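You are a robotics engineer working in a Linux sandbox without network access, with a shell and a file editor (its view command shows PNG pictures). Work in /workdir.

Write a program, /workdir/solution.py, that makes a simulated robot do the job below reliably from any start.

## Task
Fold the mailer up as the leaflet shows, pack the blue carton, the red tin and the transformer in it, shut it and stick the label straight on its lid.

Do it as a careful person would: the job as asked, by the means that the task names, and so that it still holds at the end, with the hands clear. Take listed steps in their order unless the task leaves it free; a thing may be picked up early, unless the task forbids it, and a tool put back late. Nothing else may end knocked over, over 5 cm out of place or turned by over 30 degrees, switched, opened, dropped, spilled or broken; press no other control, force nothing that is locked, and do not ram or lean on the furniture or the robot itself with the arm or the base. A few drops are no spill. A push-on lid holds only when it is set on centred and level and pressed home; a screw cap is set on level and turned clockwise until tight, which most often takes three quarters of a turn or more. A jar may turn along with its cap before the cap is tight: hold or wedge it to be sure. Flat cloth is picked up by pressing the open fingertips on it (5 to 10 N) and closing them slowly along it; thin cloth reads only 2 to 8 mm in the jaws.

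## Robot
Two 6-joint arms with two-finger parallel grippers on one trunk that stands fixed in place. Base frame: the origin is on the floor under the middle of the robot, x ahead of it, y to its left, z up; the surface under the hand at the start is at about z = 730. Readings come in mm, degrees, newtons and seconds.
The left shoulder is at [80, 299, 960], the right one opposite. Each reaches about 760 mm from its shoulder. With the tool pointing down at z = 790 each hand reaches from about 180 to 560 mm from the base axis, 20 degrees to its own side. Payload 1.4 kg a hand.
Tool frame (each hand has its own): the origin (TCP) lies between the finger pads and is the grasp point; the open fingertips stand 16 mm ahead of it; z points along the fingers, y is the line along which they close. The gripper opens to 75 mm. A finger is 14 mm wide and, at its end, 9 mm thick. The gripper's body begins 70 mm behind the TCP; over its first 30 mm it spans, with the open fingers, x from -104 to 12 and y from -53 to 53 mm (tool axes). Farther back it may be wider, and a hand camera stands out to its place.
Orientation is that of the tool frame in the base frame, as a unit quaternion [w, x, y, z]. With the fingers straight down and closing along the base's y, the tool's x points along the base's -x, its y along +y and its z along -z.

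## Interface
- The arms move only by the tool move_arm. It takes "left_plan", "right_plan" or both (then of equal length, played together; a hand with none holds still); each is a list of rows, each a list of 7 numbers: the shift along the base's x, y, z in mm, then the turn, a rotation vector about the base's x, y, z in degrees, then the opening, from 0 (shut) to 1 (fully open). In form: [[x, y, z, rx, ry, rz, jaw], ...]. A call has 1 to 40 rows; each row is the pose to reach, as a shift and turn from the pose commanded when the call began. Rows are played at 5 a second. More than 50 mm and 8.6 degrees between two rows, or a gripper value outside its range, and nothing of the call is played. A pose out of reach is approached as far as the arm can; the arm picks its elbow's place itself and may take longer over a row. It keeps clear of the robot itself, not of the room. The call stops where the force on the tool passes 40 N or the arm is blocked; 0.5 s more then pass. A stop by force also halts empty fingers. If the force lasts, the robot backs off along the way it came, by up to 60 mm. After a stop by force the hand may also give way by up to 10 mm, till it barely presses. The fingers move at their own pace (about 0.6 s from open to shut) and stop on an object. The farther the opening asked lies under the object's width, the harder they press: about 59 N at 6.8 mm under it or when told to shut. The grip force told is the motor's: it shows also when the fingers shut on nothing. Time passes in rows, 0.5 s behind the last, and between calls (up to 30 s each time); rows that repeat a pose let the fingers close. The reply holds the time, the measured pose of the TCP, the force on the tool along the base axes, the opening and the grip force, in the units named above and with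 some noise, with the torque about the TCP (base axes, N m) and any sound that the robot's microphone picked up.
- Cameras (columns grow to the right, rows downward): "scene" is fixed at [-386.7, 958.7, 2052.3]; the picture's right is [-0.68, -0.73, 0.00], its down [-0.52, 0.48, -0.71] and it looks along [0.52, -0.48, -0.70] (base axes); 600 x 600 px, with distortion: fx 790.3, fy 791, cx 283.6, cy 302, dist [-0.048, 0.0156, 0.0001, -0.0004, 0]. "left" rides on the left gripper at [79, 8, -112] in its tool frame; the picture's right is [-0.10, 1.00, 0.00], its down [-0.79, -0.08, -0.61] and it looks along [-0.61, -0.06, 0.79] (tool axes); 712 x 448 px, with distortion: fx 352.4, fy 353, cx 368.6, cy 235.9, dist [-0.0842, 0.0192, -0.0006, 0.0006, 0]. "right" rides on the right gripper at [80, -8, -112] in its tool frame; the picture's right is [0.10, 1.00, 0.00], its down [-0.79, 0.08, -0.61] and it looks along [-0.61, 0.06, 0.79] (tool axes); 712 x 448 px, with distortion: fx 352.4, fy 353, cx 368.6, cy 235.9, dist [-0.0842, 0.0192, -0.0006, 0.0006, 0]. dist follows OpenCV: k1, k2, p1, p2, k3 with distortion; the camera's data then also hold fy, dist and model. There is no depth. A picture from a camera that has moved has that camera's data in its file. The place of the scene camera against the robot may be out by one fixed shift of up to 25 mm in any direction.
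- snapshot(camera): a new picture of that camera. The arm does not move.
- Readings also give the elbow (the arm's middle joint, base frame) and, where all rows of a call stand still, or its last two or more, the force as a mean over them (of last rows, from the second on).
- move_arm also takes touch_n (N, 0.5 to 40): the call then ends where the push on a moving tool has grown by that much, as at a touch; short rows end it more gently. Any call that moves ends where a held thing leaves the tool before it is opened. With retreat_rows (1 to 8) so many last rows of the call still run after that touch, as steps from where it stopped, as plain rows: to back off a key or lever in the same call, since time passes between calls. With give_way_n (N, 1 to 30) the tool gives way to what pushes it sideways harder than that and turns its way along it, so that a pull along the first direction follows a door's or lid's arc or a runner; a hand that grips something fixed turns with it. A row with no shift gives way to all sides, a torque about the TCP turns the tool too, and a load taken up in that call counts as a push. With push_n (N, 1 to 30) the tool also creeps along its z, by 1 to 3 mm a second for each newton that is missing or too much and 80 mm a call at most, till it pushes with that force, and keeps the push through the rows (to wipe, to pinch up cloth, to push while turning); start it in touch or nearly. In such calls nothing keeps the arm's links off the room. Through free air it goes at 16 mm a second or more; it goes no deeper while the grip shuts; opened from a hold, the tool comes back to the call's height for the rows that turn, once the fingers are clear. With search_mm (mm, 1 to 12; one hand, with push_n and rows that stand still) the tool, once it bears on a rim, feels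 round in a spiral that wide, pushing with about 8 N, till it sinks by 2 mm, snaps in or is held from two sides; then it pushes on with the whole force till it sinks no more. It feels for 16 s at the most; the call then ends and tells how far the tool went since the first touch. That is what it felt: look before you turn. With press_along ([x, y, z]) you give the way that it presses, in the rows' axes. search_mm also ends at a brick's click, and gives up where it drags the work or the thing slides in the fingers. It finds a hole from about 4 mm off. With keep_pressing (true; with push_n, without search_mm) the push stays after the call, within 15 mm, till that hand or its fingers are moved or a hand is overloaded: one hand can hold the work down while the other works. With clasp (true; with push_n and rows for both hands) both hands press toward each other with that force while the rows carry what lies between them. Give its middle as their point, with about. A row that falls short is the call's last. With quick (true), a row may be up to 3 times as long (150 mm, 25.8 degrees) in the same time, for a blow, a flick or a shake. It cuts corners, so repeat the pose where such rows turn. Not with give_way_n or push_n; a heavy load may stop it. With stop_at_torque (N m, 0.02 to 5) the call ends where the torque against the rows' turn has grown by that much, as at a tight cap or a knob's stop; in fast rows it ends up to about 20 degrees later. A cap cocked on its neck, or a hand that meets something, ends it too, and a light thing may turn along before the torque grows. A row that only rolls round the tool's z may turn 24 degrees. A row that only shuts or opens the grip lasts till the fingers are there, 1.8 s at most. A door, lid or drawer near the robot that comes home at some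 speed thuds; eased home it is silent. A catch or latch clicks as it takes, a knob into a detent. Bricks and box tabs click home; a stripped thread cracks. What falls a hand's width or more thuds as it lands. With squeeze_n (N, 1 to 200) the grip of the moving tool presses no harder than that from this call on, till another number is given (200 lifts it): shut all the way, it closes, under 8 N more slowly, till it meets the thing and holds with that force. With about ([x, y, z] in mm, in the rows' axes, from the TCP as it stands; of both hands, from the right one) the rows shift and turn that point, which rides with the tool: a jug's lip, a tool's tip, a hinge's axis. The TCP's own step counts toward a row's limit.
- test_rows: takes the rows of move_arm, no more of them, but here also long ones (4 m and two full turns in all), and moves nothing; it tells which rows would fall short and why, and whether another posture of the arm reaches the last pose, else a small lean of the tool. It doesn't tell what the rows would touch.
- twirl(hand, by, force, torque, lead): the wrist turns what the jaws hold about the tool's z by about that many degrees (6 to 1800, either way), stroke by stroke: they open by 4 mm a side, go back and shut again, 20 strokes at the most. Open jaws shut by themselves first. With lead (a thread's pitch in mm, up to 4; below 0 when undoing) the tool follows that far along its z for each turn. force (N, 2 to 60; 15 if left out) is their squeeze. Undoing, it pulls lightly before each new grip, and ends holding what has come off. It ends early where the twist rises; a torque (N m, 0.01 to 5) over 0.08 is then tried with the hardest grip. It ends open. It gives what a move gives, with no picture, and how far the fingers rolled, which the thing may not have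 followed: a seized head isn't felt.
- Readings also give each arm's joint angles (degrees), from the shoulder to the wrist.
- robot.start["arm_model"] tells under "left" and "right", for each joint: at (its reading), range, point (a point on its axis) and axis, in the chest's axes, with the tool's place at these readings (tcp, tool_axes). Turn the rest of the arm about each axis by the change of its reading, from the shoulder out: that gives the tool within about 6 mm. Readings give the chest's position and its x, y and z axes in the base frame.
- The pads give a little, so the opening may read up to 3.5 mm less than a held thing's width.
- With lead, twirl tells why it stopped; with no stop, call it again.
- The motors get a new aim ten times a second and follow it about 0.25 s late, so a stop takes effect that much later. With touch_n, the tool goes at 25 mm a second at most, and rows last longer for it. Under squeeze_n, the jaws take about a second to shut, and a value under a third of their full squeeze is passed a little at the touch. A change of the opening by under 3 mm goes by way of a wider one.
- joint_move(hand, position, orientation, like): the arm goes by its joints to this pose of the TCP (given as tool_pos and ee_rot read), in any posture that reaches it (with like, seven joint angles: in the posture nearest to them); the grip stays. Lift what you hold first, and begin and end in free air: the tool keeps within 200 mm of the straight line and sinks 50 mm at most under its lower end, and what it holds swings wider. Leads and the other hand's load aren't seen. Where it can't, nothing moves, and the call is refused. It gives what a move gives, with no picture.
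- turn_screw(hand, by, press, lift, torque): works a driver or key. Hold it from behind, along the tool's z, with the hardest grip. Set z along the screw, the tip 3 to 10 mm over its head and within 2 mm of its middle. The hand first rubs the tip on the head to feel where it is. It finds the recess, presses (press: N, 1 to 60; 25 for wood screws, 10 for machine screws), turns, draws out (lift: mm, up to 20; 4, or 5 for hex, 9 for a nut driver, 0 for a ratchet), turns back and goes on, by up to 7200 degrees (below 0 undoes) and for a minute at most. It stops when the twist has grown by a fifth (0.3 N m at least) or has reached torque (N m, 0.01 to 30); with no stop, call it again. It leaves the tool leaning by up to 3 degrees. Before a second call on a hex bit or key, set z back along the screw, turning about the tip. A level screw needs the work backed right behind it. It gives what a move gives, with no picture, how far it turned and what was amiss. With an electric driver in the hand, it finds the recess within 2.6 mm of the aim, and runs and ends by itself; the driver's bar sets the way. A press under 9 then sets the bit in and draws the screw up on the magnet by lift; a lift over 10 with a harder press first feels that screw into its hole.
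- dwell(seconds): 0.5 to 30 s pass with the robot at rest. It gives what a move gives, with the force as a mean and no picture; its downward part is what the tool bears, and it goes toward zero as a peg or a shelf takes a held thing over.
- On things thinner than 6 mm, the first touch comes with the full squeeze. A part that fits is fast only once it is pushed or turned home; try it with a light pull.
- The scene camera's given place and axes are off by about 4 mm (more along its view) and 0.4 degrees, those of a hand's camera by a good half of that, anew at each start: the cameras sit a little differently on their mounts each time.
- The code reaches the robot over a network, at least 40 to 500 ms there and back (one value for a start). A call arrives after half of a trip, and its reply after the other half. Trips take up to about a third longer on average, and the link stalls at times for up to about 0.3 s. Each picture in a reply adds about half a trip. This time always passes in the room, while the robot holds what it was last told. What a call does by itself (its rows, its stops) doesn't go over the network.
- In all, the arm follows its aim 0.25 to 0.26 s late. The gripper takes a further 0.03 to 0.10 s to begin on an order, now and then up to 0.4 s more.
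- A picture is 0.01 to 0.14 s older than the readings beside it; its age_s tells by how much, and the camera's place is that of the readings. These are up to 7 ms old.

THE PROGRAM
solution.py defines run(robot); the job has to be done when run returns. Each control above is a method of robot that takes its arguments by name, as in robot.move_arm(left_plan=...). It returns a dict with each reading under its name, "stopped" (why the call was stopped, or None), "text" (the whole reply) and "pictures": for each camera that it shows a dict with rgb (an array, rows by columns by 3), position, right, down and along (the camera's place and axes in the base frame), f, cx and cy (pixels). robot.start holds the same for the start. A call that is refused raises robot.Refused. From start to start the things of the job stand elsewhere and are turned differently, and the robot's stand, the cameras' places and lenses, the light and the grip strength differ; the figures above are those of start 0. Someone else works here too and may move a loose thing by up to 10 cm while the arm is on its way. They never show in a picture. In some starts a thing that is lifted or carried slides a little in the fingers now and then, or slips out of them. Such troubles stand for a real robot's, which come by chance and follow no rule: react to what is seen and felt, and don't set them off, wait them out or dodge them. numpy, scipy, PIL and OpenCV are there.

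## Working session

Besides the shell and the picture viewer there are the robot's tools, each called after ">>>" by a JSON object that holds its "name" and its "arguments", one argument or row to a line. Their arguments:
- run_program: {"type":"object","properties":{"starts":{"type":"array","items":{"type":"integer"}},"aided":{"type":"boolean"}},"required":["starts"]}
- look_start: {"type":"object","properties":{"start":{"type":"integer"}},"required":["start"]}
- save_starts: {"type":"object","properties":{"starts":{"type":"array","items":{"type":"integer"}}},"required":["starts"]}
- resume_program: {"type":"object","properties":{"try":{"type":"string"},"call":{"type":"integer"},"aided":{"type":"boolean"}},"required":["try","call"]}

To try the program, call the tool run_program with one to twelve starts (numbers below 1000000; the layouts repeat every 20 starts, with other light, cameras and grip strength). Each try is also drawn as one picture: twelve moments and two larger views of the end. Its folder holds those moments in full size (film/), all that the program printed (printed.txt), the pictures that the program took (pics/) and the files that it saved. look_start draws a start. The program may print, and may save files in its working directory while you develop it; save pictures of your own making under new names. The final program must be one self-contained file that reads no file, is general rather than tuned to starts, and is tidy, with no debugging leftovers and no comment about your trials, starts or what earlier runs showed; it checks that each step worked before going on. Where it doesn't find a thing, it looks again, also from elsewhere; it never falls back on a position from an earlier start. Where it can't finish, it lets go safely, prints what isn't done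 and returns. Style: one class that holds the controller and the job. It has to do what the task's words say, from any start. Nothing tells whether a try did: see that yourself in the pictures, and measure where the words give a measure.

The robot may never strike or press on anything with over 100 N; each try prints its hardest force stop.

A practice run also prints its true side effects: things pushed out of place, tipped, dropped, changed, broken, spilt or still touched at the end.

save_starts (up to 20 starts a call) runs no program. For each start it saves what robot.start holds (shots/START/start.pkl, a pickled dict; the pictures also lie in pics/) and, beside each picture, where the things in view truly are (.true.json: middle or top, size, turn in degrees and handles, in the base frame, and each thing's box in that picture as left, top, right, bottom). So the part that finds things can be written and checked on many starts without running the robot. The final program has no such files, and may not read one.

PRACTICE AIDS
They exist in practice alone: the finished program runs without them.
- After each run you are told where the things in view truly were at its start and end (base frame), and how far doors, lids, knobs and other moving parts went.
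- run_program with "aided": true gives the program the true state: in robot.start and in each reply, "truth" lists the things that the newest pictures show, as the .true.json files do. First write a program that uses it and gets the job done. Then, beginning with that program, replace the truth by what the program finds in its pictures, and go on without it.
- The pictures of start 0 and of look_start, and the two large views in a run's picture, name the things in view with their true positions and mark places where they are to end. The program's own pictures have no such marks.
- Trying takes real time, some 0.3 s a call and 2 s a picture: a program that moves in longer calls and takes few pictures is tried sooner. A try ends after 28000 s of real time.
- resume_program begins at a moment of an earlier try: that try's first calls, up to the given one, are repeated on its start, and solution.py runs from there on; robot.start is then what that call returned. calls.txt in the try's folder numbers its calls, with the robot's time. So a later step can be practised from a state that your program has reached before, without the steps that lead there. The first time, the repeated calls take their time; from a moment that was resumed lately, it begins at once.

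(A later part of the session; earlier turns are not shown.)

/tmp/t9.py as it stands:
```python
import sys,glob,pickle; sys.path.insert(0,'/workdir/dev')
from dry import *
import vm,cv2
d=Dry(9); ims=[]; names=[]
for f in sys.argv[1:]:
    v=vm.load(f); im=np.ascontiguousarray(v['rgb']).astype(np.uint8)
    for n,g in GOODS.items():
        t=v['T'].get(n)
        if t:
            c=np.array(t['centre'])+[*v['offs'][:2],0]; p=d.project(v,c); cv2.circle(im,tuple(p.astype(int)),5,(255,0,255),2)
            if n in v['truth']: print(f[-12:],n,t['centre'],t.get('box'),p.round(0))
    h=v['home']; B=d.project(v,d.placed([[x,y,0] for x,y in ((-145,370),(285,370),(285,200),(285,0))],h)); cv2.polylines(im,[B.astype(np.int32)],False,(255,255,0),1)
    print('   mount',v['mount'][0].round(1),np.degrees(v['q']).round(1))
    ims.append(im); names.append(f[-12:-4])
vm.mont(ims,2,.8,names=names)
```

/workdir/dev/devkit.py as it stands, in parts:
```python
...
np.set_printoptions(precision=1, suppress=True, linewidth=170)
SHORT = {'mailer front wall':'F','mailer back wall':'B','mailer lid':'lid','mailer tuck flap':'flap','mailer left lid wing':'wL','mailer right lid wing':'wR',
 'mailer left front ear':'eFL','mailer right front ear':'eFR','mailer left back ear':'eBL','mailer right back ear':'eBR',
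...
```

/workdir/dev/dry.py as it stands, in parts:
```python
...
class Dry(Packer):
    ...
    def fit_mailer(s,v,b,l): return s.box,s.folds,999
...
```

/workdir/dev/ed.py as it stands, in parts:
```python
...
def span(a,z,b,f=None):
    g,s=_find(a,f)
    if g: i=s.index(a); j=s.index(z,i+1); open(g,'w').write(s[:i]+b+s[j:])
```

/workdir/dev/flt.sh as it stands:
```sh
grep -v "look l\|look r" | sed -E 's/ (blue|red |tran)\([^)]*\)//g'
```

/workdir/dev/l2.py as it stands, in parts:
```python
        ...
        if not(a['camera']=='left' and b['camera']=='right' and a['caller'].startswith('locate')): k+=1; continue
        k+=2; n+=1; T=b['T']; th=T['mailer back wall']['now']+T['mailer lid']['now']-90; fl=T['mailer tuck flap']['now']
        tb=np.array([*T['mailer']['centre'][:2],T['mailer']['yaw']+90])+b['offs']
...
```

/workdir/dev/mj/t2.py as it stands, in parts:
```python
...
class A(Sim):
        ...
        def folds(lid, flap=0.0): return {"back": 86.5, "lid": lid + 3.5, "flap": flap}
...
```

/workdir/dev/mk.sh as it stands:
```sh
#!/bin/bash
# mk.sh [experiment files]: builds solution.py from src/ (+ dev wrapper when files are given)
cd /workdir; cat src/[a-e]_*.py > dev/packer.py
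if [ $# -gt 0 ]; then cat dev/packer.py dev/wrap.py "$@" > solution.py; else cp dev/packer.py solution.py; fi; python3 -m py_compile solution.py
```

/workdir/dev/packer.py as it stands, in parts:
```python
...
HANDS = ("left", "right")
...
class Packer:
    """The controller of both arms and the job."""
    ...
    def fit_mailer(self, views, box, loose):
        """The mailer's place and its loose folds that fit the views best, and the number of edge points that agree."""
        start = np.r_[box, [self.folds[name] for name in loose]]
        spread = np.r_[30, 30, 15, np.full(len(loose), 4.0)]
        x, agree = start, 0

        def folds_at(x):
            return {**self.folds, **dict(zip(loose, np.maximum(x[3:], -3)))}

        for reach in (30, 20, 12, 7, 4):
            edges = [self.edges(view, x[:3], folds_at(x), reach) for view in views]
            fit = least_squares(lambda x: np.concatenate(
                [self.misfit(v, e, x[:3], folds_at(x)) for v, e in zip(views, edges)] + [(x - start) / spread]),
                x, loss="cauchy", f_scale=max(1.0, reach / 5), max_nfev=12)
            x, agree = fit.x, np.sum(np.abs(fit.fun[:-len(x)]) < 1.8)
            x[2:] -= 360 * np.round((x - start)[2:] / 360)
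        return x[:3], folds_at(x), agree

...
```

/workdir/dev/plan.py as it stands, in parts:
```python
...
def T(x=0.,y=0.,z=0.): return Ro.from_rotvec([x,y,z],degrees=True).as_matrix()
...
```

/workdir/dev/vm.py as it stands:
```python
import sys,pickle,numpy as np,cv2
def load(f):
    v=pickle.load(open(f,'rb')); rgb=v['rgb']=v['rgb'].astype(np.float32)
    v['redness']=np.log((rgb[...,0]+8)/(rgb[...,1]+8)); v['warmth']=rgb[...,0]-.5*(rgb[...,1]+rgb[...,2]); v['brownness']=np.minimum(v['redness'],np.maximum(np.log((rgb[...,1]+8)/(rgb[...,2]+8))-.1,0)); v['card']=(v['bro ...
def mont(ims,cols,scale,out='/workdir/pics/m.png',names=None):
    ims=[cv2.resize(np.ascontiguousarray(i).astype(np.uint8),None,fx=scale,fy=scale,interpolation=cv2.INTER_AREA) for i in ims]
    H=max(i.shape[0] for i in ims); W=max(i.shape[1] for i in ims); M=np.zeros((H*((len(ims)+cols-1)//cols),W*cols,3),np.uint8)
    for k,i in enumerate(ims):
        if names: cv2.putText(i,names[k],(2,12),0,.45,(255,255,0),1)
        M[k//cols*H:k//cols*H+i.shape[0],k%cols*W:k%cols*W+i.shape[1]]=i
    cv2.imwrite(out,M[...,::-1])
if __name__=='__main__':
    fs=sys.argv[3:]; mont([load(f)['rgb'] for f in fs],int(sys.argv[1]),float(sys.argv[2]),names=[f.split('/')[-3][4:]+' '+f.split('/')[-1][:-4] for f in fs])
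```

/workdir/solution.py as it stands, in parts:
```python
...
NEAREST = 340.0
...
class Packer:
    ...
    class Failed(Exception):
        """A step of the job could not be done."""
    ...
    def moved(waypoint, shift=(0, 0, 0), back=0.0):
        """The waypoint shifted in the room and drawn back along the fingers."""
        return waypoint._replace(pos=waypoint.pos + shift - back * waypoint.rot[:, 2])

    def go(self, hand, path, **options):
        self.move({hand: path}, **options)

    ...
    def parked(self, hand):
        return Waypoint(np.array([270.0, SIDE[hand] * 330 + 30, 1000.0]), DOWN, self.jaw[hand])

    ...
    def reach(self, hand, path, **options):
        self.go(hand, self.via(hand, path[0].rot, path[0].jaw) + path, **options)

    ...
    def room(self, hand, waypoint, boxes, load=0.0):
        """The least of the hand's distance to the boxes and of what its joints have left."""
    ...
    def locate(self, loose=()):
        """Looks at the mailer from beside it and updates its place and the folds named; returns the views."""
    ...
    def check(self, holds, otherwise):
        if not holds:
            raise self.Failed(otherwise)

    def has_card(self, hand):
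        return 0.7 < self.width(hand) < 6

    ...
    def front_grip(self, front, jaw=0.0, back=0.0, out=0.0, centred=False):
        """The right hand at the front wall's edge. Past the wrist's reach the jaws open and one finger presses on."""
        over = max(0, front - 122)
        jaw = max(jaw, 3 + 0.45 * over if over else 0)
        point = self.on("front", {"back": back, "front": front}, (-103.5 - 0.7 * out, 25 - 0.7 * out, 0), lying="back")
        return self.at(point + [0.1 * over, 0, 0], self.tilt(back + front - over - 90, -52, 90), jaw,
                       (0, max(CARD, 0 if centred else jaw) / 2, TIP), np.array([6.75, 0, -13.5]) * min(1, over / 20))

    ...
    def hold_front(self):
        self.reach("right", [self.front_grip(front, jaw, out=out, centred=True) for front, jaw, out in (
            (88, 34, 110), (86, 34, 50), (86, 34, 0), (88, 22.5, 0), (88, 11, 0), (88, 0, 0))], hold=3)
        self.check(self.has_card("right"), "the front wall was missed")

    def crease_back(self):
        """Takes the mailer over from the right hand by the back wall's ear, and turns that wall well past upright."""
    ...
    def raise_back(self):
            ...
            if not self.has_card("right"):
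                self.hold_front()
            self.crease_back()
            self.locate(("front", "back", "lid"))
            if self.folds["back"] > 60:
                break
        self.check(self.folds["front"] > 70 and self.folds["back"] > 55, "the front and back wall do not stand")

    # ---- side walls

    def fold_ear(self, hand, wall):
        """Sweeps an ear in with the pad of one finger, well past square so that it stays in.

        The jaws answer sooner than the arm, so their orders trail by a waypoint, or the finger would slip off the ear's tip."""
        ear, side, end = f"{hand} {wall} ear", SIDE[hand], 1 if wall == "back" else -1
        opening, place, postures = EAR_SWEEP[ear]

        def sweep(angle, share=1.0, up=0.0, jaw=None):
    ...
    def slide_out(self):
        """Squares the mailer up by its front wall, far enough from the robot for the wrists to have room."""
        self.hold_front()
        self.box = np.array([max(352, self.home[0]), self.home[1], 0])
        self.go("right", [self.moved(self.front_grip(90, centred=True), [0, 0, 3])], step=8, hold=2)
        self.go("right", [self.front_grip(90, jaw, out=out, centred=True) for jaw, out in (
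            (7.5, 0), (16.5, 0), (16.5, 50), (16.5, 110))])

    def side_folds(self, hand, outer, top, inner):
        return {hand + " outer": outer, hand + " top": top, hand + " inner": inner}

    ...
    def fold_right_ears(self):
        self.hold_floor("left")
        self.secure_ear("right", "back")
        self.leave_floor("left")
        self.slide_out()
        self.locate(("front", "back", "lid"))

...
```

```bash
cd /workdir; sh dev/mk.sh; for s in 64 41 48 38; do echo "=== $s"; sed -n '/== step 2/,$p' runs/115_start$s/log.txt | sh dev/flt.sh | grep -v "fold_ear\|hold_down\|secure_ear\|leave_floor" | uniq | cut -c1-170; done
```

```text
=== 64
== step 2 the back wall call 101 clock 168 real 222
#103 crease_back:3 M(382,167,743) y0 t0 l e(3,-1,0) F(4,2,-1) w56.1
#104 crease_back:5 M(380,167,745) y0 t3 F=90.5 B=78.6 eBL=1.6 l e(-2,-1,2) F(4,1,-1) w2.4
#105 crease_back:7 M(379,167,746) y0 t3 F=82.5 lid=0.9 r e(-1,-2,0) F(-2,0,-3) w0.1
#106 crease_back:10 M(370,164,746) y-2 t4 B=117 eBL=2.9 l e(-0,0,-0) F(2,1,0) w2.4
#107 crease_back:12 M(345,161,743) y5 t0 B=109 eBL=5.1 l e(10,1,8) F(2,0,4) w12.4
#108 crease_back:13
#109 crease_back:14 M(359,166,755) y0 t12 B=65.9 lid=-0.1 eBL=-0.1 l e(1,0,-1) F(-4,-1,0) w16.5
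#110 crease_back:16 M(357,161,743) y1 t0 B=53.4 eBL=1.4 l e(-0,1,0) F(-4,-1,1) w30.4
#111 locate:3 eFR=-1.1 l e(0,-1,-0) F(-2,-1,-0) w74.7 r e(1,2,1) F(1,2,-0) w75.0
  located [368.  151.5   0.7] err [-0.2 -2.1  0.5] n 374 front 82 back 54 lid -1
  located [368.  151.5   0.7] err [-0.2 -2.1  0.5] n 375 front 82 back 54 lid -1
#118 hold_front:1 M(360,162,743) y2 t1 F=85.8 eFR=-3 r e(-1,-1,-2) F(1,0,1) w2.2
#119 crease_back:3 M(359,162,743) y2 t1 B=52.4 l e(2,1,2) F(3,1,-1) w56.2
#120 crease_back:5 M(357,161,745) y2 t2 F=89.4 B=79.8 eBL=-0.1 l e(1,-0,2) F(3,1,2) w1.8
#121 crease_back:7 M(358,160,745) y2 t2 F=82.5 r e(-1,-2,-0) F(-2,0,-1) w0.0
#122 crease_back:10 M(355,159,747) y1 t3 B=118 oL=0.9 l e(-1,0,-0) F(4,0,-0) w1.8
#123 crease_back:12 M(345,158,742) y5 t0 B=127 eBL=0.8 oL=-0 l e(4,1,2) F(3,0,5) w12.7
#124 crease_back:13
#125 crease_back:14 M(342,156,743) y6 t0 B=69.7 l e(1,-0,-1) F(-3,-1,1) w16.7
#126 crease_back:16 M(345,156,742) y4 t0 B=68.5 l e(-0,1,-2) F(-2,-1,1) w29.6
#127 locate:3 eFR=-1.2 l e(0,-1,1) F(-2,-1,-1) w75.0 r e(0,1,1) F(3,2,-1) w74.8
  located [355.2 147.    3.9] err [-1.  -1.5  0.6] n 366 front 82 back 68 lid -0
  located [355.2 146.7   3.9] err [-1.  -1.9  0.6] n 325 front 82 back 68 lid 172
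== step 3 the right ears call 134 clock 272 real 348
  support 0.84 against {'right back ear': 5}
#144 hold_front:1 M(345,156,743) y5 t0 F=86.6 eFR=-3.4 r e(-0,-1,-1) F(-1,-2,-0) w2.2
#145 slide_out:4 M(373,168,744) y1 t1 F=87.9 r e(1,-1,-1) F(-2,-2,0) w2.2
#146 slide_out:5 M(374,168,742) y2 t0 F=82.6 eFR=-1.1 r e(-1,-0,0) F(2,3,-0) w16.8
#147 locate:3 l e(0,-1,-0) F(-2,-1,0) w74.8 r e(-0,-2,1) F(3,1,0) w74.9
  located [384.2 158.2   1.1] err [-1.  -2.4 -0.2] n 314 front 83 back 62 lid 134
  located [384.2 158.2   1.1] err [-1.  -2.4 -0.2] n 314 front 83 back 62 lid 135
real 402 s
=== 41
== step 2 the back wall call 124 clock 228 real 273
#126 crease_back:3 l e(1,-2,2) F(3,0,-2) w55.9
#127 crease_back:5 M(333,125,744) y-1 t1 F=88.7 B=80 eBL=1.4 l e(-0,-1,1) F(2,1,-1) w2.3
#128 crease_back:7 M(333,124,744) y-1 t1 F=84.2 r e(0,-1,-0) F(-2,1,-2) w0.0
#129 crease_back:10 M(330,122,745) y-2 t2 B=96.2 eBL=2.5 l e(-1,1,-1) F(0,0,1) w2.3
#130 crease_back:12 l e(0,0,-1) F(1,-0,-0) w2.3
#131 crease_back:13
#132 crease_back:14 M(307,115,743) y5 t0 B=50.6 eBL=-1.2 l e(-1,-0,-1) F(-3,-0,1) w16.1
#133 crease_back:16 M(312,118,743) y2 t0 B=47.8 l e(-2,-1,-1) F(-1,-1,2) w30.2
#134 locate:3 l e(-1,-1,2) F(-2,-1,-1) w75.1 r e(1,1,0) F(2,0,-0) w75.1
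  located [304.8 118.5   2. ] err [-0.2  0.1 -0.5] n 382 front 84 back 48 lid -1
  located [304.7 119.1   2. ] err [-0.3  0.7 -0.5] n 323 front 84 back 48 lid 135
#141 hold_front:1 F=86.4 r e(-2,-1,-2) F(-1,-3,1) w2.2
#142 crease_back:3 l e(2,-0,1) F(2,1,-1) w56.2
#143 crease_back:5 M(311,118,744) y1 t2 F=89.3 B=79.7 eBL=1.2 l e(0,-1,1) F(2,2,-2) w1.8
#144 crease_back:7 F=84.2 r e(-1,1,-1) F(-2,-1,-2) w0.0
#145 crease_back:10 M(308,116,745) y0 t3 B=118 eBL=2.3 l e(-1,0,-2) F(1,0,1) w1.8
#146 crease_back:12 M(300,115,743) y1 t0 B=133 oL=-1.2 tL=1.1 l e(3,1,-0) F(2,-0,8) w13.2
#147 crease_back:13 M(299,115,743) y1 t0 eBL=0.4 oL=-0.2
#148 crease_back:14 M(294,113,742) y5 t0 B=76 l e(0,1,-1) F(-2,-0,-1) w16.9
#149 crease_back:16 M(296,116,742) y3 t0 B=70.8 eBL=-1.3 l e(-3,1,-0) F(-2,-2,2) w29.8
#150 locate:3 l e(0,-2,-0) F(-1,-1,-1) w75.0 r e(1,1,0) F(2,2,0) w74.8
  located [288.4 117.    3.8] err [-0.6  0.6  0.3] n 336 front 84 back 70 lid 127
  located [288.4 117.    3.8] err [-0.6  0.5  0.3] n 325 front 84 back 70 lid 181
== step 3 the right ears call 157 clock 338 real 405
  support 0.81 against {'right back ear': 5}
#167 hold_front:1 M(295,117,743) y4 t0 F=86.5 r e(-1,-0,-2) F(-1,-1,1) w2.2
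#168 slide_out:4 M(356,124,744) y0 t1 F=88.2 r e(0,-0,-1) F(-2,-2,2) w2.2
#169 slide_out:5 M(356,124,742) y0 t0 F=84.3 r e(-1,1,-0) F(2,2,-1) w16.3
#170 locate:3 l e(-1,-2,1) F(-2,-1,0) w75.0 r e(-0,0,2) F(0,0,-1) w74.9
  located [348.9 126.2   0.1] err [-0.1  1.7 -0.4] n 319 front 85 back 66 lid 143
real 466 s
=== 48
== step 2 the back wall call 128 clock 194 real 255
#130 crease_back:3 M(338,67,743) y-2 t1 l e(-0,-2,-3) F(-1,3,6) w55.9
#131 crease_back:5 M(335,66,743) y-2 t0 F=88.4 B=80.7 eBL=1.2 l e(1,-1,1) F(2,1,-0) w2.3
#132 crease_back:7 F=85 r e(-1,-1,1) F(-1,0,-0) w0.3
#133 crease_back:10 M(333,65,743) y-3 t0 B=97.8 l e(-0,-1,-0) F(2,0,-1) w2.1
#134 crease_back:12 l e(0,0,-0) F(1,0,-1) w2.1
#135 crease_back:13
#136 crease_back:14 M(311,56,744) y4 t1 B=55.1 eBL=-0.3 l e(-1,-0,-1) F(-2,-1,1) w16.1
#137 crease_back:16 M(317,59,742) y1 t0 B=48.6 l e(-2,0,-1) F(-3,0,1) w30.2
#138 locate:3 l e(0,-1,-0) F(-2,-0,-1) w74.9 r e(-0,-0,0) F(1,0,0) w74.4
  located [309.1  57.6   0.7] err [ 0.  -0.7 -0.3] n 325 front 85 back 48 lid 0
  located [309.1  57.6   0.7] err [ 0.  -0.7 -0.3] n 324 front 85 back 48 lid 0
#145 hold_front:1 M(318,59,743) y1 t0 F=86.7 r e(-2,-1,-0) F(-2,-2,1) w2.4
#146 crease_back:3 M(318,60,743) y1 t0 l e(0,-1,-0) F(2,1,0) w55.8
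#147 crease_back:5 M(317,59,744) y1 t1 F=89.1 B=80 l e(1,-1,1) F(1,1,-1) w1.9
#148 crease_back:7 F=84.9 r e(0,-1,0) F(-3,0,-2) w0.1
#149 crease_back:10 M(315,58,746) y0 t2 B=120 eBL=0.8 l e(0,-0,-2) F(-0,0,2) w1.9
#150 crease_back:12 M(307,57,743) y4 t0 B=128 l e(4,-0,2) F(2,0,6) w12.4
#151 crease_back:13 M(307,57,742) y4 t0
#152 crease_back:14 M(303,54,743) y5 t0 B=71.6 l e(-1,-2,-1) F(-2,-1,1) w16.5
#153 crease_back:16 M(304,55,742) y5 t0 B=68.7 eBL=-1.4 l e(-2,0,-2) F(-2,-2,2) w30.7
#154 locate:3 l e(-1,-2,0) F(-1,-1,-1) w75.0 r e(0,0,0) F(2,1,1) w74.9
  unsteady locate:5 3
  located [295.5  55.8   4.8] err [-0.6  1.6 -0.2] n 345 front 84 back 68 lid 1
== step 3 the right ears call 163 clock 296 real 378
  support 0.75 against {'right back ear': 5}
   ! #173 right SHORT: row 10 (row 10: the arm would meet the robot's body; short by 17.0 mm and 0.0 degrees)
#173 hold_front:1 r e(0,0,0) F(-1,-2,1) w34.0
FAILED Failed('a pose was out of reach') play:371 < move:308 < move:1796 < go:280 < reach:418 < hold_front:1037
real 418 s
=== 38
== step 2 the back wall call 115 clock 223 real 264
#117 crease_back:3 l e(2,-2,2) F(4,1,-2) w56.0
#118 crease_back:5 M(430,65,744) y1 t2 F=90.2 B=79.9 eFR=-2.8 eBL=1.2 l e(-0,-1,1) F(4,1,-1) w1.8
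#119 crease_back:7 M(429,64,744) y1 t2 F=84.1 r e(0,-1,-0) F(-3,1,-1) w0.2
#120 crease_back:10 M(427,64,745) y0 t2 B=96.7 eBL=2.1 l e(-1,0,0) F(3,1,-1) w1.8
#121 crease_back:12 l e(0,-0,0) F(0,1,0) w1.8
#122 crease_back:13 M(427,63,745) y0 t2
#123 crease_back:14 M(404,57,744) y6 t1 B=54.1 eBL=-0.2 l e(-1,-1,-0) F(-2,-1,1) w16.7
#124 crease_back:16 M(409,60,742) y2 t0 B=48.3 l e(-1,0,-1) F(-6,-1,1) w29.5
#125 locate:3 eFR=-1.2 l e(-0,-1,1) F(4,-1,0) w74.7 r e(1,1,1) F(2,-0,1) w75.0
  located [399.4  52.5   1.4] err [-0.3  0.3 -0.1] n 365 front 84 back 48 lid -1
#132 hold_front:1 M(408,60,743) y2 t0 F=87 eFR=-3.6 r e(-0,-0,-0) F(-1,-0,0) w2.5
#133 crease_back:3 l e(1,-1,1) F(3,0,-0) w55.8
#134 crease_back:5 M(408,60,744) y2 t2 F=89.5 B=79.7 l e(1,-1,1) F(4,2,-2) w2.1
#135 crease_back:7 M(407,59,744) y2 t2 F=84.1 r e(-1,-1,1) F(0,0,-2) w0.0
#136 crease_back:10 M(405,58,746) y1 t3 B=118 eBL=2.2 l e(1,1,-1) F(2,1,0) w2.1
#137 crease_back:12 M(398,56,743) y3 t0 B=133 oL=-1.1 tL=1.1 l e(3,-0,2) F(3,1,5) w12.7
#138 crease_back:13 B=134 eBL=0.3 oL=-0.2
#139 crease_back:14 M(391,53,742) y7 t0 B=75 l e(0,-1,0) F(-2,-1,1) w16.4
#140 crease_back:16 M(393,56,742) y5 t0 B=70.2 eBL=-1.3 l e(-1,-0,-1) F(-5,-1,2) w29.6
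#141 locate:3 eFR=-1.1 l e(0,-2,1) F(3,0,1) w74.9 r e(1,1,1) F(3,1,1) w74.8
  located [383.3  49.2   4.3] err [-0.3  1.  -0.2] n 372 front 84 back 69 lid 2
== step 3 the right ears call 148 clock 336 real 397
  support 0.81 against {'right back ear': 5}
#158 hold_front:1 M(394,56,743) y5 t0 F=86.9 eFR=-3.9 r e(-2,-0,-1) F(1,2,2) w2.4
#159 slide_out:4 M(423,64,744) y1 t2 F=88 r e(1,-1,-1) F(-2,-1,0) w2.4
#160 slide_out:5 M(423,64,742) y1 t0 F=84.2 eFR=-1 r e(-0,0,2) F(-2,0,-0) w16.8
#161 locate:3 l e(-0,-1,-1) F(-3,0,-0) w74.9 r e(1,-0,1) F(-4,-1,-1) w74.9
  located [413.1  55.6   0.3] err [-0.6 -0.6 -0.2] n 362 front 84 back 65 lid 2
  located [413.1  55.6   0.3] err [-0.6 -0.6 -0.2] n 363 front 84 back 65 lid 2
real 457 s
```

```bash
cd /workdir && grep -hE "located.* back [0-9]+ lid (1[0-9][0-9]|[3-9][0-9]|-[1-9][0-9])" runs/11[03]_start*/log.txt | head -5; cat dev/t9.py; ls runs/115_start64/views runs/115_start41/views | tr '\n' ' '
```

```text
import sys; sys.path.insert(0,'/workdir/dev')
from dry import *
from vm import load,mont
d=Dry(2); ims=[]
for run,a,b in(('113_start55',404,407),('113_start55',428,431)):
    V=[load(f'/workdir/runs/{run}/views/{a}_left.pkl'),load(f'/workdir/runs/{run}/views/{b}_right.pkl')]
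    d.folds={**V[0]['folds'],'lid':0}; box=V[0]['box']; m=V[0]['T']['mailer']; t=np.array([*m['centre'][:2],m['yaw']+90.])+V[0]['offs']
    print(run,'true',t,'prior',box,d.folds)
    for v in V:
        im=np.clip(v['rgb']*1.4,0,255).astype(np.uint8).copy()
        cs,_=cv2.findContours(d.silhouette(v,t,d.folds),0,1); cv2.drawContours(im,cs,-1,(255,255,0),1)
        p,pt,f,ac=d.edges(v,t,d.folds,30)
        for i,q in zip(p,f): cv2.circle(im,tuple(int(x) for x in q),2,(255,0,0) if list(PANELS)[i] in('lid','flap','left wing','right wing') else (0,0,255),-1)
        ims.append(im[60:,170:560])
    for k in range(2):
        box,f,n=Packer.fit_mailer(d,V,box,('lid',)); print('  ',box,round(f['lid']),n)
mont(ims,2,1.3)
runs/115_start41/views: 100_left.pkl 103_right.pkl 137_left.pkl 140_right.pkl 153_left.pkl 156_right.pkl 165_right.pkl 173_left.pkl 176_right.pkl  runs/115_start64/views: 114_left.pkl 117_right.pkl 130_left.pkl 133_right.pkl 142_right.pkl 150_left.pkl 153_right.pkl 
```

```bash
cd /workdir && cat > dev/e116.py <<'E'
import sys; sys.path.insert(0,'/workdir/dev'); from ed import *
sub('''        x, agree = start, 0

        def folds_at(x):
            return {**self.folds, **dict(zip(loose, np.maximum(x[3:], -3)))}
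''','''        bounds = np.r_[start[:3] - 5 * spread[:3], np.maximum(start[3:] - 60, -3)], start + np.maximum(5 * spread, 60)
        x, agree = start, 0

        def folds_at(x):
            return {**self.folds, **dict(zip(loose, x[3:]))}
''')
sub('''                x, loss="cauchy", f_scale=max(1.0, reach / 5), max_nfev=12)
            x, agree = fit.x, np.sum(np.abs(fit.fun[:-len(x)]) < 1.8)
            x[2:] -= 360 * np.round((x - start)[2:] / 360)
''','''                x, bounds=bounds, loss="cauchy", f_scale=max(1.0, reach / 5), max_nfev=12)
            x, agree = fit.x, np.sum(np.abs(fit.fun[:-len(x)]) < 1.8)
''')
E
python3 dev/e116.py; sh dev/mk.sh; cat dev/t10.py; sed -n 1,25p dev/vm.py
```

```text
import sys,re,glob; sys.path.insert(0,'/workdir/dev')
from dry import *
from vm import load
from multiprocessing import Pool
d=Dry(2)
def new(v):
    v=dict(v); r,g,b=np.log(v['rgb']+8).transpose(2,0,1); v['redness']=np.minimum(r-g,np.maximum(g-b,0)); v['card']=(v['redness']>.14).astype(np.float32)-(v['redness']<-.1); return v
def one(f):
    L=open(f).read(); out=[]
    for m in re.finditer(r'#(\d+) look left.*\n(?:  unsteady.*\n)?#(\d+) look right.*\n  located.* n \d+ ?(.*)\n',L):
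        V=[load(f.replace('log.txt','views/%03d_%s.pkl'%(int(a),h))) for a,h in zip(m.groups(),HANDS)]
        loose=tuple(k for k in re.findall(r'([a-z][a-z ]*?) -?\d+',m[3])); T=V[1]['T']; t=np.array([*T['mailer']['centre'][:2],T['mailer']['yaw']+90.])+V[0]['offs']
        if 'lid' not in loose or V[0]['folds']['lid']<-10: continue
        row=[]
        for W in(V,[new(v) for v in V]):
            d.folds=dict(V[0]['folds']); box=V[0]['box']
            for k in range(2): box,fo,n=Packer.fit_mailer(d,W,box,loose)
            row+=[*(box-t),n,fo['lid']+fo['back']-T['mailer lid']['now']-T['mailer back wall']['now']]
        out.append((f.split('/')[3],m[1],np.array(row)))
    return out
R=sum(Pool(2).map(one,sorted(glob.glob('/workdir/runs/11[03]_*/log.txt'))),[]); A=np.array([r[2] for r in R]); print(len(A))
print('mean',A.mean(0)); print('std ',A.std(0)); print('min ',A.min(0)); print('max ',A.max(0))
for r in R:
    if max(abs(r[2][[4,9]]))>4 or r[2][8]<r[2][3]-25: print(*r)
import sys,pickle,numpy as np,cv2
def load(f):
    v=pickle.load(open(f,'rb')); rgb=v['rgb']=v['rgb'].astype(np.float32)
    v['redness']=np.log((rgb[...,0]+8)/(rgb[...,1]+8)); v['warmth']=rgb[...,0]-.5*(rgb[...,1]+rgb[...,2]); v['brownness']=np.minimum(v['redness'],np.maximum(np.log((rgb[...,1]+8)/(rgb[...,2]+8))-.1,0)); v['card']=(v['brownness']>.14).astype(np.float32)-(v['brownness']<-.1); return v
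def mont(ims,cols,scale,out='/workdir/pics/m.png',names=None):
    ims=[cv2.resize(np.ascontiguousarray(i).astype(np.uint8),None,fx=scale,fy=scale,interpolation=cv2.INTER_AREA) for i in ims]
    H=max(i.shape[0] for i in ims); W=max(i.shape[1] for i in ims); M=np.zeros((H*((len(ims)+cols-1)//cols),W*cols,3),np.uint8)
    for k,i in enumerate(ims):
        if names: cv2.putText(i,names[k],(2,12),0,.45,(255,255,0),1)
        M[k//cols*H:k//cols*H+i.shape[0],k%cols*W:k%cols*W+i.shape[1]]=i
    cv2.imwrite(out,M[...,::-1])
if __name__=='__main__':
    fs=sys.argv[3:]; mont([load(f)['rgb'] for f in fs],int(sys.argv[1]),float(sys.argv[2]),names=[f.split('/')[-3][4:]+' '+f.split('/')[-1][:-4] for f in fs])
```

```bash
cd /workdir && cat > dev/t11.py <<'E'
import sys,re,glob,os; os.environ['OMP_NUM_THREADS']='1'; os.environ['OPENBLAS_NUM_THREADS']='1'; sys.path.insert(0,'/workdir/dev')
from dry import *
from vm import load
from multiprocessing import Pool
cv2.setNumThreads(1)
d=Dry(2)
NM={'front':'mailer front wall','back':'mailer back wall','lid':'mailer lid','flap':'mailer tuck flap'}
def one(f):
    L=open(f).read(); out=[]
    for m in re.finditer(r'#(\d+) look left.*\n(?:  unsteady.*\n)?#(\d+) look right.*\n(?:  unsteady.*\n)?  located.* n \d+ ?(.*)\n  located.* err \[(.*)\] n (\d+)',L):
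        try: V=[load(f.replace('log.txt','views/%03d_%s.pkl'%(int(a),h))) for a,h in zip(m.groups(),HANDS)]
        except FileNotFoundError: continue
        loose=tuple(k for k in re.findall(r'([a-z][a-z ]*?) -?\d+',m[3])); T=V[1]['T']; t=np.array([*T['mailer']['centre'][:2],T['mailer']['yaw']+90.])+V[0]['offs']
        d.folds=dict(V[0]['folds']); box=V[0]['box']
        if d.folds['lid']<-3 or d.folds['lid']>100: d.folds['lid']=0
        d.folds={k:max(v,-3) for k,v in d.folds.items()}
        for k in range(2): box,fo,n=Packer.fit_mailer(d,V,box,loose)
        e=[fo[k]-T[NM[k]]['now'] if k in loose and NM[k] in T else 0 for k in NM]
        out.append((f.split('/')[3],m[1],loose,np.array([*(box-t),n-int(m[5]),*e,n])))
    return out
R=sum(Pool(2).map(one,sorted(glob.glob(sys.argv[1]))),[]); A=np.array([r[3] for r in R]); print(len(A))
print('mean',A.mean(0)); print('std ',A.std(0)); print('min ',A.min(0)); print('max ',A.max(0))
for r in R:
    a=r[3]
    if max(abs(a[4:7]))>6 or a[3]<-30 or max(abs(a[:2]))>4 or abs(a[2])>1.5 or abs(a[7])>15: print(*r)
E
time python3 dev/t11.py '/workdir/runs/11[035]_*/log.txt' | cut -c1-170
```

```text
329
mean [ -0.2  -0.4   0.   -0.1   0.4   1.1  -0.   -0.1 375.6]
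std  [ 1.   1.   0.4  6.3  0.8  5.2  1.4  0.4 30.8]
min  [ -3.7  -4.   -1.2 -11.   -0.2  -1.8  -5.4  -3.7 300. ]
max  [  2.2   2.4   1.2  57.    3.3  27.5   2.4   0.  442. ]
110_start52 201 ('front', 'back', 'lid') [ -0.2  -3.4   0.1  -1.    0.1  20.7  -1.    0.  367. ]
110_start52 418 ('front',) [ -2.5  -4.    0.1   1.    2.8   0.    0.    0.  357. ]
110_start53 191 ('front', 'back', 'lid') [  1.6  -1.8   0.6  -1.    0.2  22.   -1.4   0.  354. ]
110_start55 206 ('front', 'back', 'lid') [  0.8   0.    0.1   1.    0.1  21.7  -0.6   0.  351. ]
110_start56 213 ('front', 'back', 'lid') [ -0.1  -1.5   0.7  -4.    0.4  20.   -2.    0.  354. ]
110_start57 197 ('front', 'back', 'lid') [ -0.2  -2.8   0.3  -3.    0.3  24.1  -0.9   0.  358. ]
110_start58 195 ('front', 'back', 'lid') [  0.4  -1.3  -0.5   0.    0.3  23.9   0.4   0.  353. ]
110_start59 179 ('front', 'back', 'lid') [  0.9  -0.6   0.8  -1.    0.4  23.9  -0.3   0.  354. ]
110_start60 179 ('front', 'back', 'lid') [ -0.6  -2.4  -0.3  -3.    0.2  23.   -0.4   0.  358. ]
110_start61 208 ('front', 'back', 'lid') [  0.3  -0.2   0.2  -4.    0.3  20.7  -2.2   0.  335. ]
110_start62 206 ('front', 'back', 'lid') [ -0.2  -0.8   0.8  -1.    0.   21.6  -0.3   0.  335. ]
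110_start68 209 ('front', 'back', 'lid') [  0.8  -1.3   0.6   1.    0.3  21.   -1.4   0.  340. ]
113_start55 207 ('front', 'back', 'lid') [  1.   -0.4  -0.4   0.    0.3  20.5  -0.4   0.  362. ]
113_start65 200 ('front', 'back', 'lid') [  0.1  -2.1   0.5   1.    0.5  25.4  -0.    0.  355. ]
113_start67 209 ('front', 'back', 'lid') [  0.6  -1.7   0.5  -1.    0.5  20.5  -0.7   0.  349. ]
113_start71 205 ('front', 'back', 'lid') [  0.6  -0.9  -0.4   2.    0.4  22.4  -1.3   0.  365. ]
113_start74 190 ('front', 'back', 'lid') [  0.4  -1.   -0.3  -3.    0.4  20.3  -0.3   0.  360. ]
113_start77 204 ('front', 'back', 'lid') [ -0.3  -2.1  -0.1   1.    0.5  27.5  -1.2   0.  356. ]
113_start79 185 ('front', 'back', 'lid') [  0.9  -1.9   0.3  -2.    0.1  22.5  -1.6   0.  338. ]
113_start88 208 ('front', 'back', 'lid') [  0.2  -1.9  -0.3  -1.    0.4  19.   -0.7   0.  341. ]
real	4m2.554s
user	7m28.675s
sys	0m2.527s
```

```bash
cd /workdir; sed -n '/== step 4/,/== step 5/p' runs/113_start74/log.txt | grep -E "located| B=" | cut -c1-150; grep -n "def hold_front" -A32 src/d_fold.py; grep -n "def slide_out" -A9 src/d_fold.py; grep -n "def fit_mailer" -A18 src/c_vision.py
```

```text
  located [372.3 113.9  -1. ] err [ 0.4 -1.  -0.3] n 362 front 86 back 88 lid -0
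  located [372.3 113.9  -0.9] err [ 0.4 -1.  -0.3] n 363 front 86 back 88 lid -0
#194 seat_side:9 B=88.5 r e(2,1,-2) F(-0,0,1) w0.0
140:    def hold_front(self):
141-        self.reach("right", [self.front_grip(front, jaw, out=out, centred=True) for front, jaw, out in (
142-            (88, 34, 110), (86, 34, 50), (86, 34, 0), (88, 22.5, 0), (88, 11, 0), (88, 0, 0))], hold=3)
143-        self.check(self.has_card("right"), "the front wall was missed")
144-
145-    def crease_back(self):
146-        """Takes the mailer over from the right hand by the back wall's ear, and turns that wall well past upright."""
147-        beside = self.ear_grip(40, WIDE, 80, out=60, centred=True)
148-        self.reach("left", [self.moved(beside, [0, 0, 60])]
149-                   + [self.ear_grip(45, 56, 77, out, centred=True) for out in (40, 8)], hold=1)
150-        self.go("left", [self.ear_grip(back, jaw, max(75, back)) for back, jaw in (
151-            (40, 45), (50, 34), (60, 22.5), (70, 15), (80, 9), (82, 0))], hold=3)
152-        self.go("right", [self.front_grip(88, jaw, out=out, centred=True) for jaw, out in (
153-            (7.5, 0), (16.5, 0), (16.5, 50), (16.5, 110))] + [self.parked("right")])
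154-        if self.has_card("left"):
155-            self.go("left", [self.ear_grip(a) for a in (90, 100, 111, 122)], hold=1)
156-            self.follow("left")
157-            self.go("left", [self.ear_grip(a) for a in (127, 132, 138, 143)], hold=1)
158-            self.wait(8)
159-            self.go("left", [self.ear_grip(a, 16.5) for a in (138, 130, 123, 114, 105, 96)])
160-            self.folds.update(back=74)
161-        self.go("left", [self.ear_grip(a, jaw, out=out, centred=True) for a, jaw, out in ((85, 22.5, 0), (80, 30, 0), (80, 30, 70))])
162-
163-    def raise_back(self):
164-        for _ in range(3):
165-            if not self.has_card("right"):
166-                self.hold_front()
167-            self.crease_back()
168-            self.locate(("front", "back", "lid"))
169-            if self.folds["back"] > 60:
170-                break
171-        self.check(self.folds["front"] > 70 and self.folds["back"] > 55, "the front and back wall do not stand")
172-
216:    def slide_out(self):
217-        """Squares the mailer up by its front wall, far enough from the robot for the wrists to have room."""
218-        self.hold_front()
219-        self.box = np.array([max(352, self.home[0]), self.home[1], 0])
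220-        self.go("right", [self.moved(self.front_grip(90, centred=True), [0, 0, 3])], step=8, hold=2)
221-        self.go("right", [self.front_grip(90, jaw, out=out, centred=True) for jaw, out in (
222-            (7.5, 0), (16.5, 0), (16.5, 50), (16.5, 110))])
223-
224-    def side_folds(self, hand, outer, top, inner):
225-        return {hand + " outer": outer, hand + " top": top, hand + " inner": inner}
154:    def fit_mailer(self, views, box, loose):
155-        """The mailer's place and its loose folds that fit the views best, and the number of edge points that agree."""
156-        start = np.r_[box, [self.folds[name] for name in loose]]
157-        spread = np.r_[30, 30, 15, np.full(len(loose), 4.0)]
158-        bounds = np.r_[start[:3] - 5 * spread[:3], np.maximum(start[3:] - 60, -3)], start + np.maximum(5 * spread, 60)
159-        x, agree = start, 0
160-
161-        def folds_at(x):
162-            return {**self.folds, **dict(zip(loose, x[3:]))}
163-
164-        for reach in (30, 20, 12, 7, 4):
165-            edges = [self.edges(view, x[:3], folds_at(x), reach) for view in views]
166-            fit = least_squares(lambda x: np.concatenate(
167-                [self.misfit(v, e, x[:3], folds_at(x)) for v, e in zip(views, edges)] + [(x - start) / spread]),
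168-                x, bounds=bounds, loss="cauchy", f_scale=max(1.0, reach / 5), max_nfev=12)
169-            x, agree = fit.x, np.sum(np.abs(fit.fun[:-len(x)]) < 1.8)
170-        return x[:3], folds_at(x), agree
171-
172-    def likeness(self, view, box, folds):
```

```bash
cd /workdir && cat > dev/e117.py <<'E'
import sys; sys.path.insert(0,'/workdir/dev'); from ed import *
span('''    def hold_front(self):
''','''    def crease_back(self):
''','''    def take_front(self, nearest):
        """Squares the mailer up by its front wall, far enough from the robot for the wrists to have room."""
        self.reach("right", [self.front_grip(front, jaw, out=out, centred=True) for front, jaw, out in (
            (88, 34, 110), (86, 34, 50), (86, 34, 0), (88, 22.5, 0), (88, 11, 0), (88, 0, 0))], hold=3)
        self.check(self.has_card("right"), "the front wall was missed")
        self.box = np.array([max(nearest, self.home[0]), self.home[1], 0])
        self.go("right", [self.moved(self.front_grip(90, centred=True), [0, 0, 3])], step=8, hold=2)

    def off_front(self, front):
        """The right hand's way out of its grip on the front wall."""
        return [self.front_grip(front, jaw, out=out, centred=True)
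                for jaw, out in ((7.5, 0), (16.5, 0), (16.5, 50), (16.5, 110))]

''')
sub('''        self.go("right", [self.front_grip(88, jaw, out=out, centred=True) for jaw, out in (
            (7.5, 0), (16.5, 0), (16.5, 50), (16.5, 110))] + [self.parked("right")])
''','''        self.go("right", self.off_front(88) + [self.parked("right")])
''')
span('''    def raise_back(self):
''','''    # ---- side walls
''','''    def raise_back(self):
        """Creases the back wall, again where it springs back too far."""
        for _ in range(3):
            if self.has_card("right"):
                self.crease_back()
            self.locate(("front", "back", "lid"))
            self.check(self.folds["front"] > 70, "the front wall does not stand")
            if self.folds["back"] > 58:
                return
            self.take_front(NEAREST - 5)
        raise self.Failed("the back wall does not stand")

''')
span('''    def slide_out(self):
''','''    def side_folds(self''','')
sub('''        self.slide_out()
''','''        self.take_front(NEAREST + 12)
        self.go("right", self.off_front(90))
''')
sub('''        bounds = np.r_[start[:3] - 5 * spread[:3], np.maximum(start[3:] - 60, -3)], start + np.maximum(5 * spread, 60)
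''','''        span = np.maximum(5 * spread, 60)
        bounds = np.r_[start[:3] - span[:3], np.maximum(start[3:] - span[3:], -3)], start + span
''')
E
python3 dev/e117.py; sh dev/mk.sh; cp solution.py dev/before_wrap.py; cp -r src dev/src_117; which black yapf autopep8 ruff pyflakes; for f in src/*.py; do awk -v f=$(basename $f .py | cut -c1) 'length>120{print f":"FNR":"$0}' $f; done
```

```text
a:32:FINGER = np.array([(x, r, z, r) for z, back, r in ((12, 7, 4), (3, 15, 4.5), (-7, 25, 6), (-22, 40, 8), (-38, 55, 9.5), (-54, 100, 12))
a:34:HAND = np.array([*product((-84, -46, -8), (-33, 0, 33), [-86], [25]), *product((-98, -46, 6), (-47, 47), (-76, -94), [6]),
a:49:        (232, -78), (265, -78), (274, -75), (281, -69), (284, -60), (284, 60), (281, 69), (274, 75), (265, 78), (232, 78)]),
a:50:    **{f"{hand} {name}": Panel(parent.format(hand), (0, side * outline[0][1]), (side, 0, 0), np.multiply(outline, [1, side]))
a:68:FURNITURE = [((-500, -400, -50), (290, 400, -3)), ((-500, -400, -50), (600, 400, -12)), ((140, -341, 0), (272, -209, 80)),
a:75:# Each good: its looks, half its size, its place in the mailer, the tool's pitches there, and how far behind its middle it is held.
a:78:                         Part("grey", 1, list(product((-27, 27), (-27, 11), [11])))], (28, 28, 11), (24, 33), (36, 45), 8),
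a:79:    "red tin": Good([Part("red", 0, [(25 * np.cos(a), 25 * np.sin(a), z) for a in np.arange(0, 6.28, 0.26) for z in (4, 10)])],
a:83:                         Part("grey", 0, list(product((-22, 22), (-8, 8), (-11, 11))))], (22, 17, 11), (-21, -14), (17, 21), 0)}
b:175:        return q, np.degrees(np.r_[q - limits[:, 0], limits[:, 1] - q, q[2] - np.radians(21)]).min() if miss < 0.5 else -5 - miss
b:249:                                np.linalg.norm(self.turn_between(last[h].rot, w.rot)) / 8.4) for h, w in row.items())) + 1
b:250:            spaced += [{h: Waypoint(last[h].pos + share * (w.pos - last[h].pos), self.blend(last[h].rot, w.rot, share), w.jaw)
b:256:        """Plays rows of commanded poses, and goes on where card leaving the jaws, a slight shortfall or one jolt cuts a call."""
b:263:                                                  *self.turn_between(self.command[h][1], row[h].rot), row[h].jaw / WIDE)]
b:297:                    hand=hand, position=pos.tolist(), orientation=np.roll(Rotation.from_matrix(rot).as_quat(), 1).tolist(),
b:345:            half = np.r_[(high - low) / 2, 0 if name == "floor" else CARD] + margin * ("lid" in (name, PANELS[name].parent))
b:346:            boxes.append((self.turn(z=self.box[2]) @ rot, self.placed(rot @ [*(low + high) / 2, CARD / 2] + shift), half))
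b:347:        boxes += [(self.attitude(pose), pose[:3], GOODS[name].half_size) for name, pose in self.goods.items() if name != but]
b:394:                rooms += [self.room(hand, (a.pos + k / count * (b.pos - a.pos), between(k / count), goal.jaw), boxes, 34)
c:200:            one, other = (self.silhouette(view, self.box, {**self.folds, **f}).astype(int) for f in (folds, rather_than))
c:231:        _, labels, _, middles = cv2.connectedComponentsWithStats(cv2.morphologyEx(plan, cv2.MORPH_CLOSE, np.ones((15, 15), np.uint8)))
c:241:        wood = np.median(self.plan_view(view, view["redness"], self.home[0] + xs, self.home[1] + ys, BOARD_Z + 86), 0) > 0.15
c:316:                lambda x: np.r_[self.misfit(view, edges, self.box, {}, (pos + x[:3], self.turn(*x[3:]) @ rot)), x * pull],
c:354:                pixels = self.project(view, self.placed(points, x[42:]), self.camera_pose(view, errors(x)[view["camera"]]))
c:374:                (0, 10, 0, 10, 320), (-40, 5, 0, 20, 290), (-80, -5, 0, 20, 260), (-90, -22, 0, 10, 300), (-90, -45, 10, 20, 290),
c:379:            goals = (self.gaze(self.placed([ahead - back, side * (20 + back), 0]), rot, distance) for back in range(0, 81, 20))
d:31:        self.go(hand, [self.moved(here, [4 * (z > 0), SIDE[hand] * y, z]) for y, z in ((0, 0), (0, 20), (25, 90), (110, 130))])
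d:89:        self.go("right", [flat(-121, board - 1)] + [flat(-116, board - 1, 7)] * 2 + [lifted(a) for a in (2, 5, 10, 16, 16)], step=10)
d:94:        self.go("right", [lifted(a) for a in (19, 22, 22, 15, 8)] + [flat(-119, 4), flat(-122, 2), flat(-122, board - 2.5)], hold=1)
d:95:        self.go("right", [flat(-121, board - 1)] + [flat(give - 116, board - 1, 7)] * 2 + [lifted(a) for a in (2, 5, 10, 16)], step=10)
d:114:            self.both(lambda h: [tip(h, -62, board[h]), tip(h, way - 53, board[h]), tip(h, way - 60, 4), tip(h, way - 62, 40)], step=8)
d:129:        path = [self.front_grip(front, back=back) for back, front in ((45, 12), (35, 28), (25, 45), (15, 63), (6, 80), (0, 90))]
d:168:        self.go("left", [self.ear_grip(a, jaw, out=out, centred=True) for a, jaw, out in ((85, 22.5, 0), (80, 30, 0), (80, 30, 70))])
d:187:        The jaws answer sooner than the arm, so their orders trail by a waypoint, or the finger would slip off the ear's tip."""
d:229:        """The shut fingers beside a lying side, with their inner corner at this distance from the middle and this height."""
d:242:            return [tip(221.5, board - 1)] + [tip(215 - give, board - 1, 5)] * 2 + [edge(1, 1, 1), edge(3, 3, 2), edge(5, 5, 4)]
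d:250:        self.go(hand, catch() + [edge(7, 10, 7), edge(8, 20, 10, 4, 2.5), edge(8, 33, 12, 4, 3), edge(8, 48, 14, 3, 3)], step=10, hold=6)
d:258:        point = self.on(hand + " inner", folds, (-10, side * (158.5 + np.interp(angle, [36, 100, 240], [48, 38, 42])), -4.5))
d:261:        rot = self.turn(x=-side * np.interp(angle, [60, 130], [26, 30])) @ self.tilt(-np.interp(angle, [70, 170], [14, 19]), 0, 0)
d:283:        """Nudges aside what lies at the side's far edge, gets a finger under it and carries the side up till its outer wall stands."""
d:287:        self.reach(hand, [self.at_edge(hand, y, z) for y, z in ((205, 110), (205, 50), (205, 7), (238, 7), (222, 7))], step=20)
d:291:                self.go(hand, [low(0, 8, 3), low(8, 6), low(18, 4), low(32, 2)] + [self.rolling(hand, *angles) for angles in (
d:296:            self.go(hand, [self.moved(self.here(hand), [0, 20 * SIDE[hand], 50]), self.at_edge(hand, 222, 110), self.at_edge(hand, 222, 60)])
d:322:        self.go(hand, [self.closing(hand, 164, -10, 50), self.closing(hand, 171, -10, 49), self.closing(hand, 177, -10, 48, -1),
d:335:        """Checks that a rolled wall stands, and presses its top down level. Where no click was heard, it is looked at once more."""
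d:345:        self.go(hand, [self.moved(above(z, force), lag) for z, force in ((65, 0), (62, 0), (60, 8), (58, 14), (56, 20))], hold=4)
d:410:            return self.at(self.on_wing(hand, angle, 185.5, 115, 0) + [0, SIDE[hand] * out, 0], self.beside_lid(hand), gap,
d:418:        self.both(lambda h: [claw(h, *pose) for pose in ((45, 1), (60, 2), (75, 3), (90, 4), (105, 4))], step=12, hold=1)
d:419:        self.both(lambda h: [claw(h, *pose) for pose in ((118, 4, 36), (130, 3, 29), (141, 2.5, 23), (152, 2, 15.5 + 1.5 * SIDE[h]))],
d:422:        self.both(lambda h: [release(h, *pose) for pose in ((30,), (50,), (70,), (70,), (70,), (70, 40), (70, 100))], step=20)
d:435:        self.check(all(self.support(views, {}, {hand + " wing": 45}) > 0 for hand in HANDS), "the lid's wings did not stay in")
d:457:        self.go("right", [press(77, 74, force, jaw) for jaw, force in ((7.5, 3), (22.5, 4.5), (37.5, 4.5), (60, 4.5))], hold=1)
d:465:        self.go("right", [press(100, 56, 3.5), press(80, 56, 1), press(58, 56, 0), self.moved(press(45, 52, 0), back=70)])
d:491:        return self.at(self.on("lid", folds, (204, 40, 0)), self.tilt(0, 40, -90), 0, (6, -5, TIP), force * self.normal("lid", folds))
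d:496:                          for lean, flap, force in ((1, 66, 0.4), (6, 78, 2), (11, 85, 3), (16, 88, 3.3))], step=10, hold=1)
d:497:        self.go("right", [self.on_flap(lid, 88, 56, (0, 0, -3)) for lid in np.linspace(rest + 16, 48, 5)[1:]], step=10, hold=1)
d:521:            self.move({"left": [borne(lid) for lid, _ in steps], "right": [pushed(lid, 114, reach) for lid, reach in steps]},
d:540:        self.go("left", [self.on_lid(lid) for lid in (path[-1][0] - 5, 70, 50)] + [self.moved(self.on_lid(50), back=80)])
d:543:        """Shuts the lid and sees that it stays. The flap holds it by its spring, so one that has let go is first bent back."""
e:15:            pose, quality = self.fit_thing(views, good.parts, start, np.multiply(spread, (1, 1, loose, 1, loose, loose)), yaws)
e:24:        places += [self.placed([x, y, 14], self.home) for x, y in ((170, 260), (270, 160), (30, 290), (280, 340), (-60, 170))]
e:41:        for turn, skew, roll, pitch in product(range(0, 360, 90 if square else 15), (0, 10, -10, 20, -20)[:5 if square else 1],
e:45:                awkward = abs(heading) / 10 + abs(pitch - np.clip(pitch, *good.pitches)) + 1.5 * abs(skew) + 3 * abs(roll)
e:54:        rot, away = frame @ self.tilt(-grasp.pitch, 0, 0), np.interp(up, [20, 55], [0, 0.6]) * max(0, pose[1] - self.home[1] - 285)
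e:55:        return Waypoint(pose[:3] + frame @ [-GOODS[name].offset, 0, grasp.height] - rot @ GRIP + [0, -away, up], rot, grasp.jaw)
e:105:            x, y = max(((20, 225), (120, 240), (20, 300)), key=lambda spot: min(110, *np.linalg.norm(np.subtract(others, spot), axis=1)))
e:119:        self.go("left", [self.moved(put(*place, width + 6), lag) for place in ((-3, 35), (-4, 90), (-26, 130))], squeeze_n=200)
e:123:        pose = self.fit_good(name, [views[int(y > 0)]], self.goods[name][:3], least=0.18) if (x, y) == good.slot else None
e:186:        """Shows the label to the left camera; returns its turn in the jaws and the place of its held end there, or None."""
e:188:        self.go("right", [Waypoint(tip + [0, 0, 20] - TIP * rot[:, 2], rot, 0), Waypoint(tip - TIP * rot[:, 2], rot, 0)])
e:197:        """Sets the label's far end on the lid, bends the rest down after it, and pins it while the sticky finger lets go."""
e:211:        self.go("left", [self.moved(self.here("left"), [0, 0, z]) for z in (0, 15)] + [self.lookout("left")._replace(jaw=0)])
e:216:        pose, quality = self.fit_thing(views, LABEL, np.r_[self.placed([*LABEL_AT, 60]), self.box[2], 0, 0], (4, 4, 0, 4, 0, 0))
e:217:        return quality > 0.5 and abs(pose[3] - self.box[2]) < 5 and np.linalg.norm(self.local(pose[:3])[:2] - LABEL_AT) < 12
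e:250:        return [("finding the mailer", self.calibrate), ("the front wall", self.raise_front), ("the back wall", self.raise_back),
e:260:                         [self.moved(self.here(hand, max(30, self.width(hand))), [0, 0, 60], back=50)], [self.parked(hand)]):which: no black in (/usr/local/sbin:/usr/local/bin:/usr/sbin:/usr/bin:/sbin:/bin)
which: no yapf in (/usr/local/sbin:/usr/local/bin:/usr/sbin:/usr/bin:/sbin:/bin)
which: no autopep8 in (/usr/local/sbin:/usr/local/bin:/usr/sbin:/usr/bin:/sbin:/bin)
which: no ruff in (/usr/local/sbin:/usr/local/bin:/usr/sbin:/usr/bin:/sbin:/bin)
which: no pyflakes in (/usr/local/sbin:/usr/local/bin:/usr/sbin:/usr/bin:/sbin:/bin)
```

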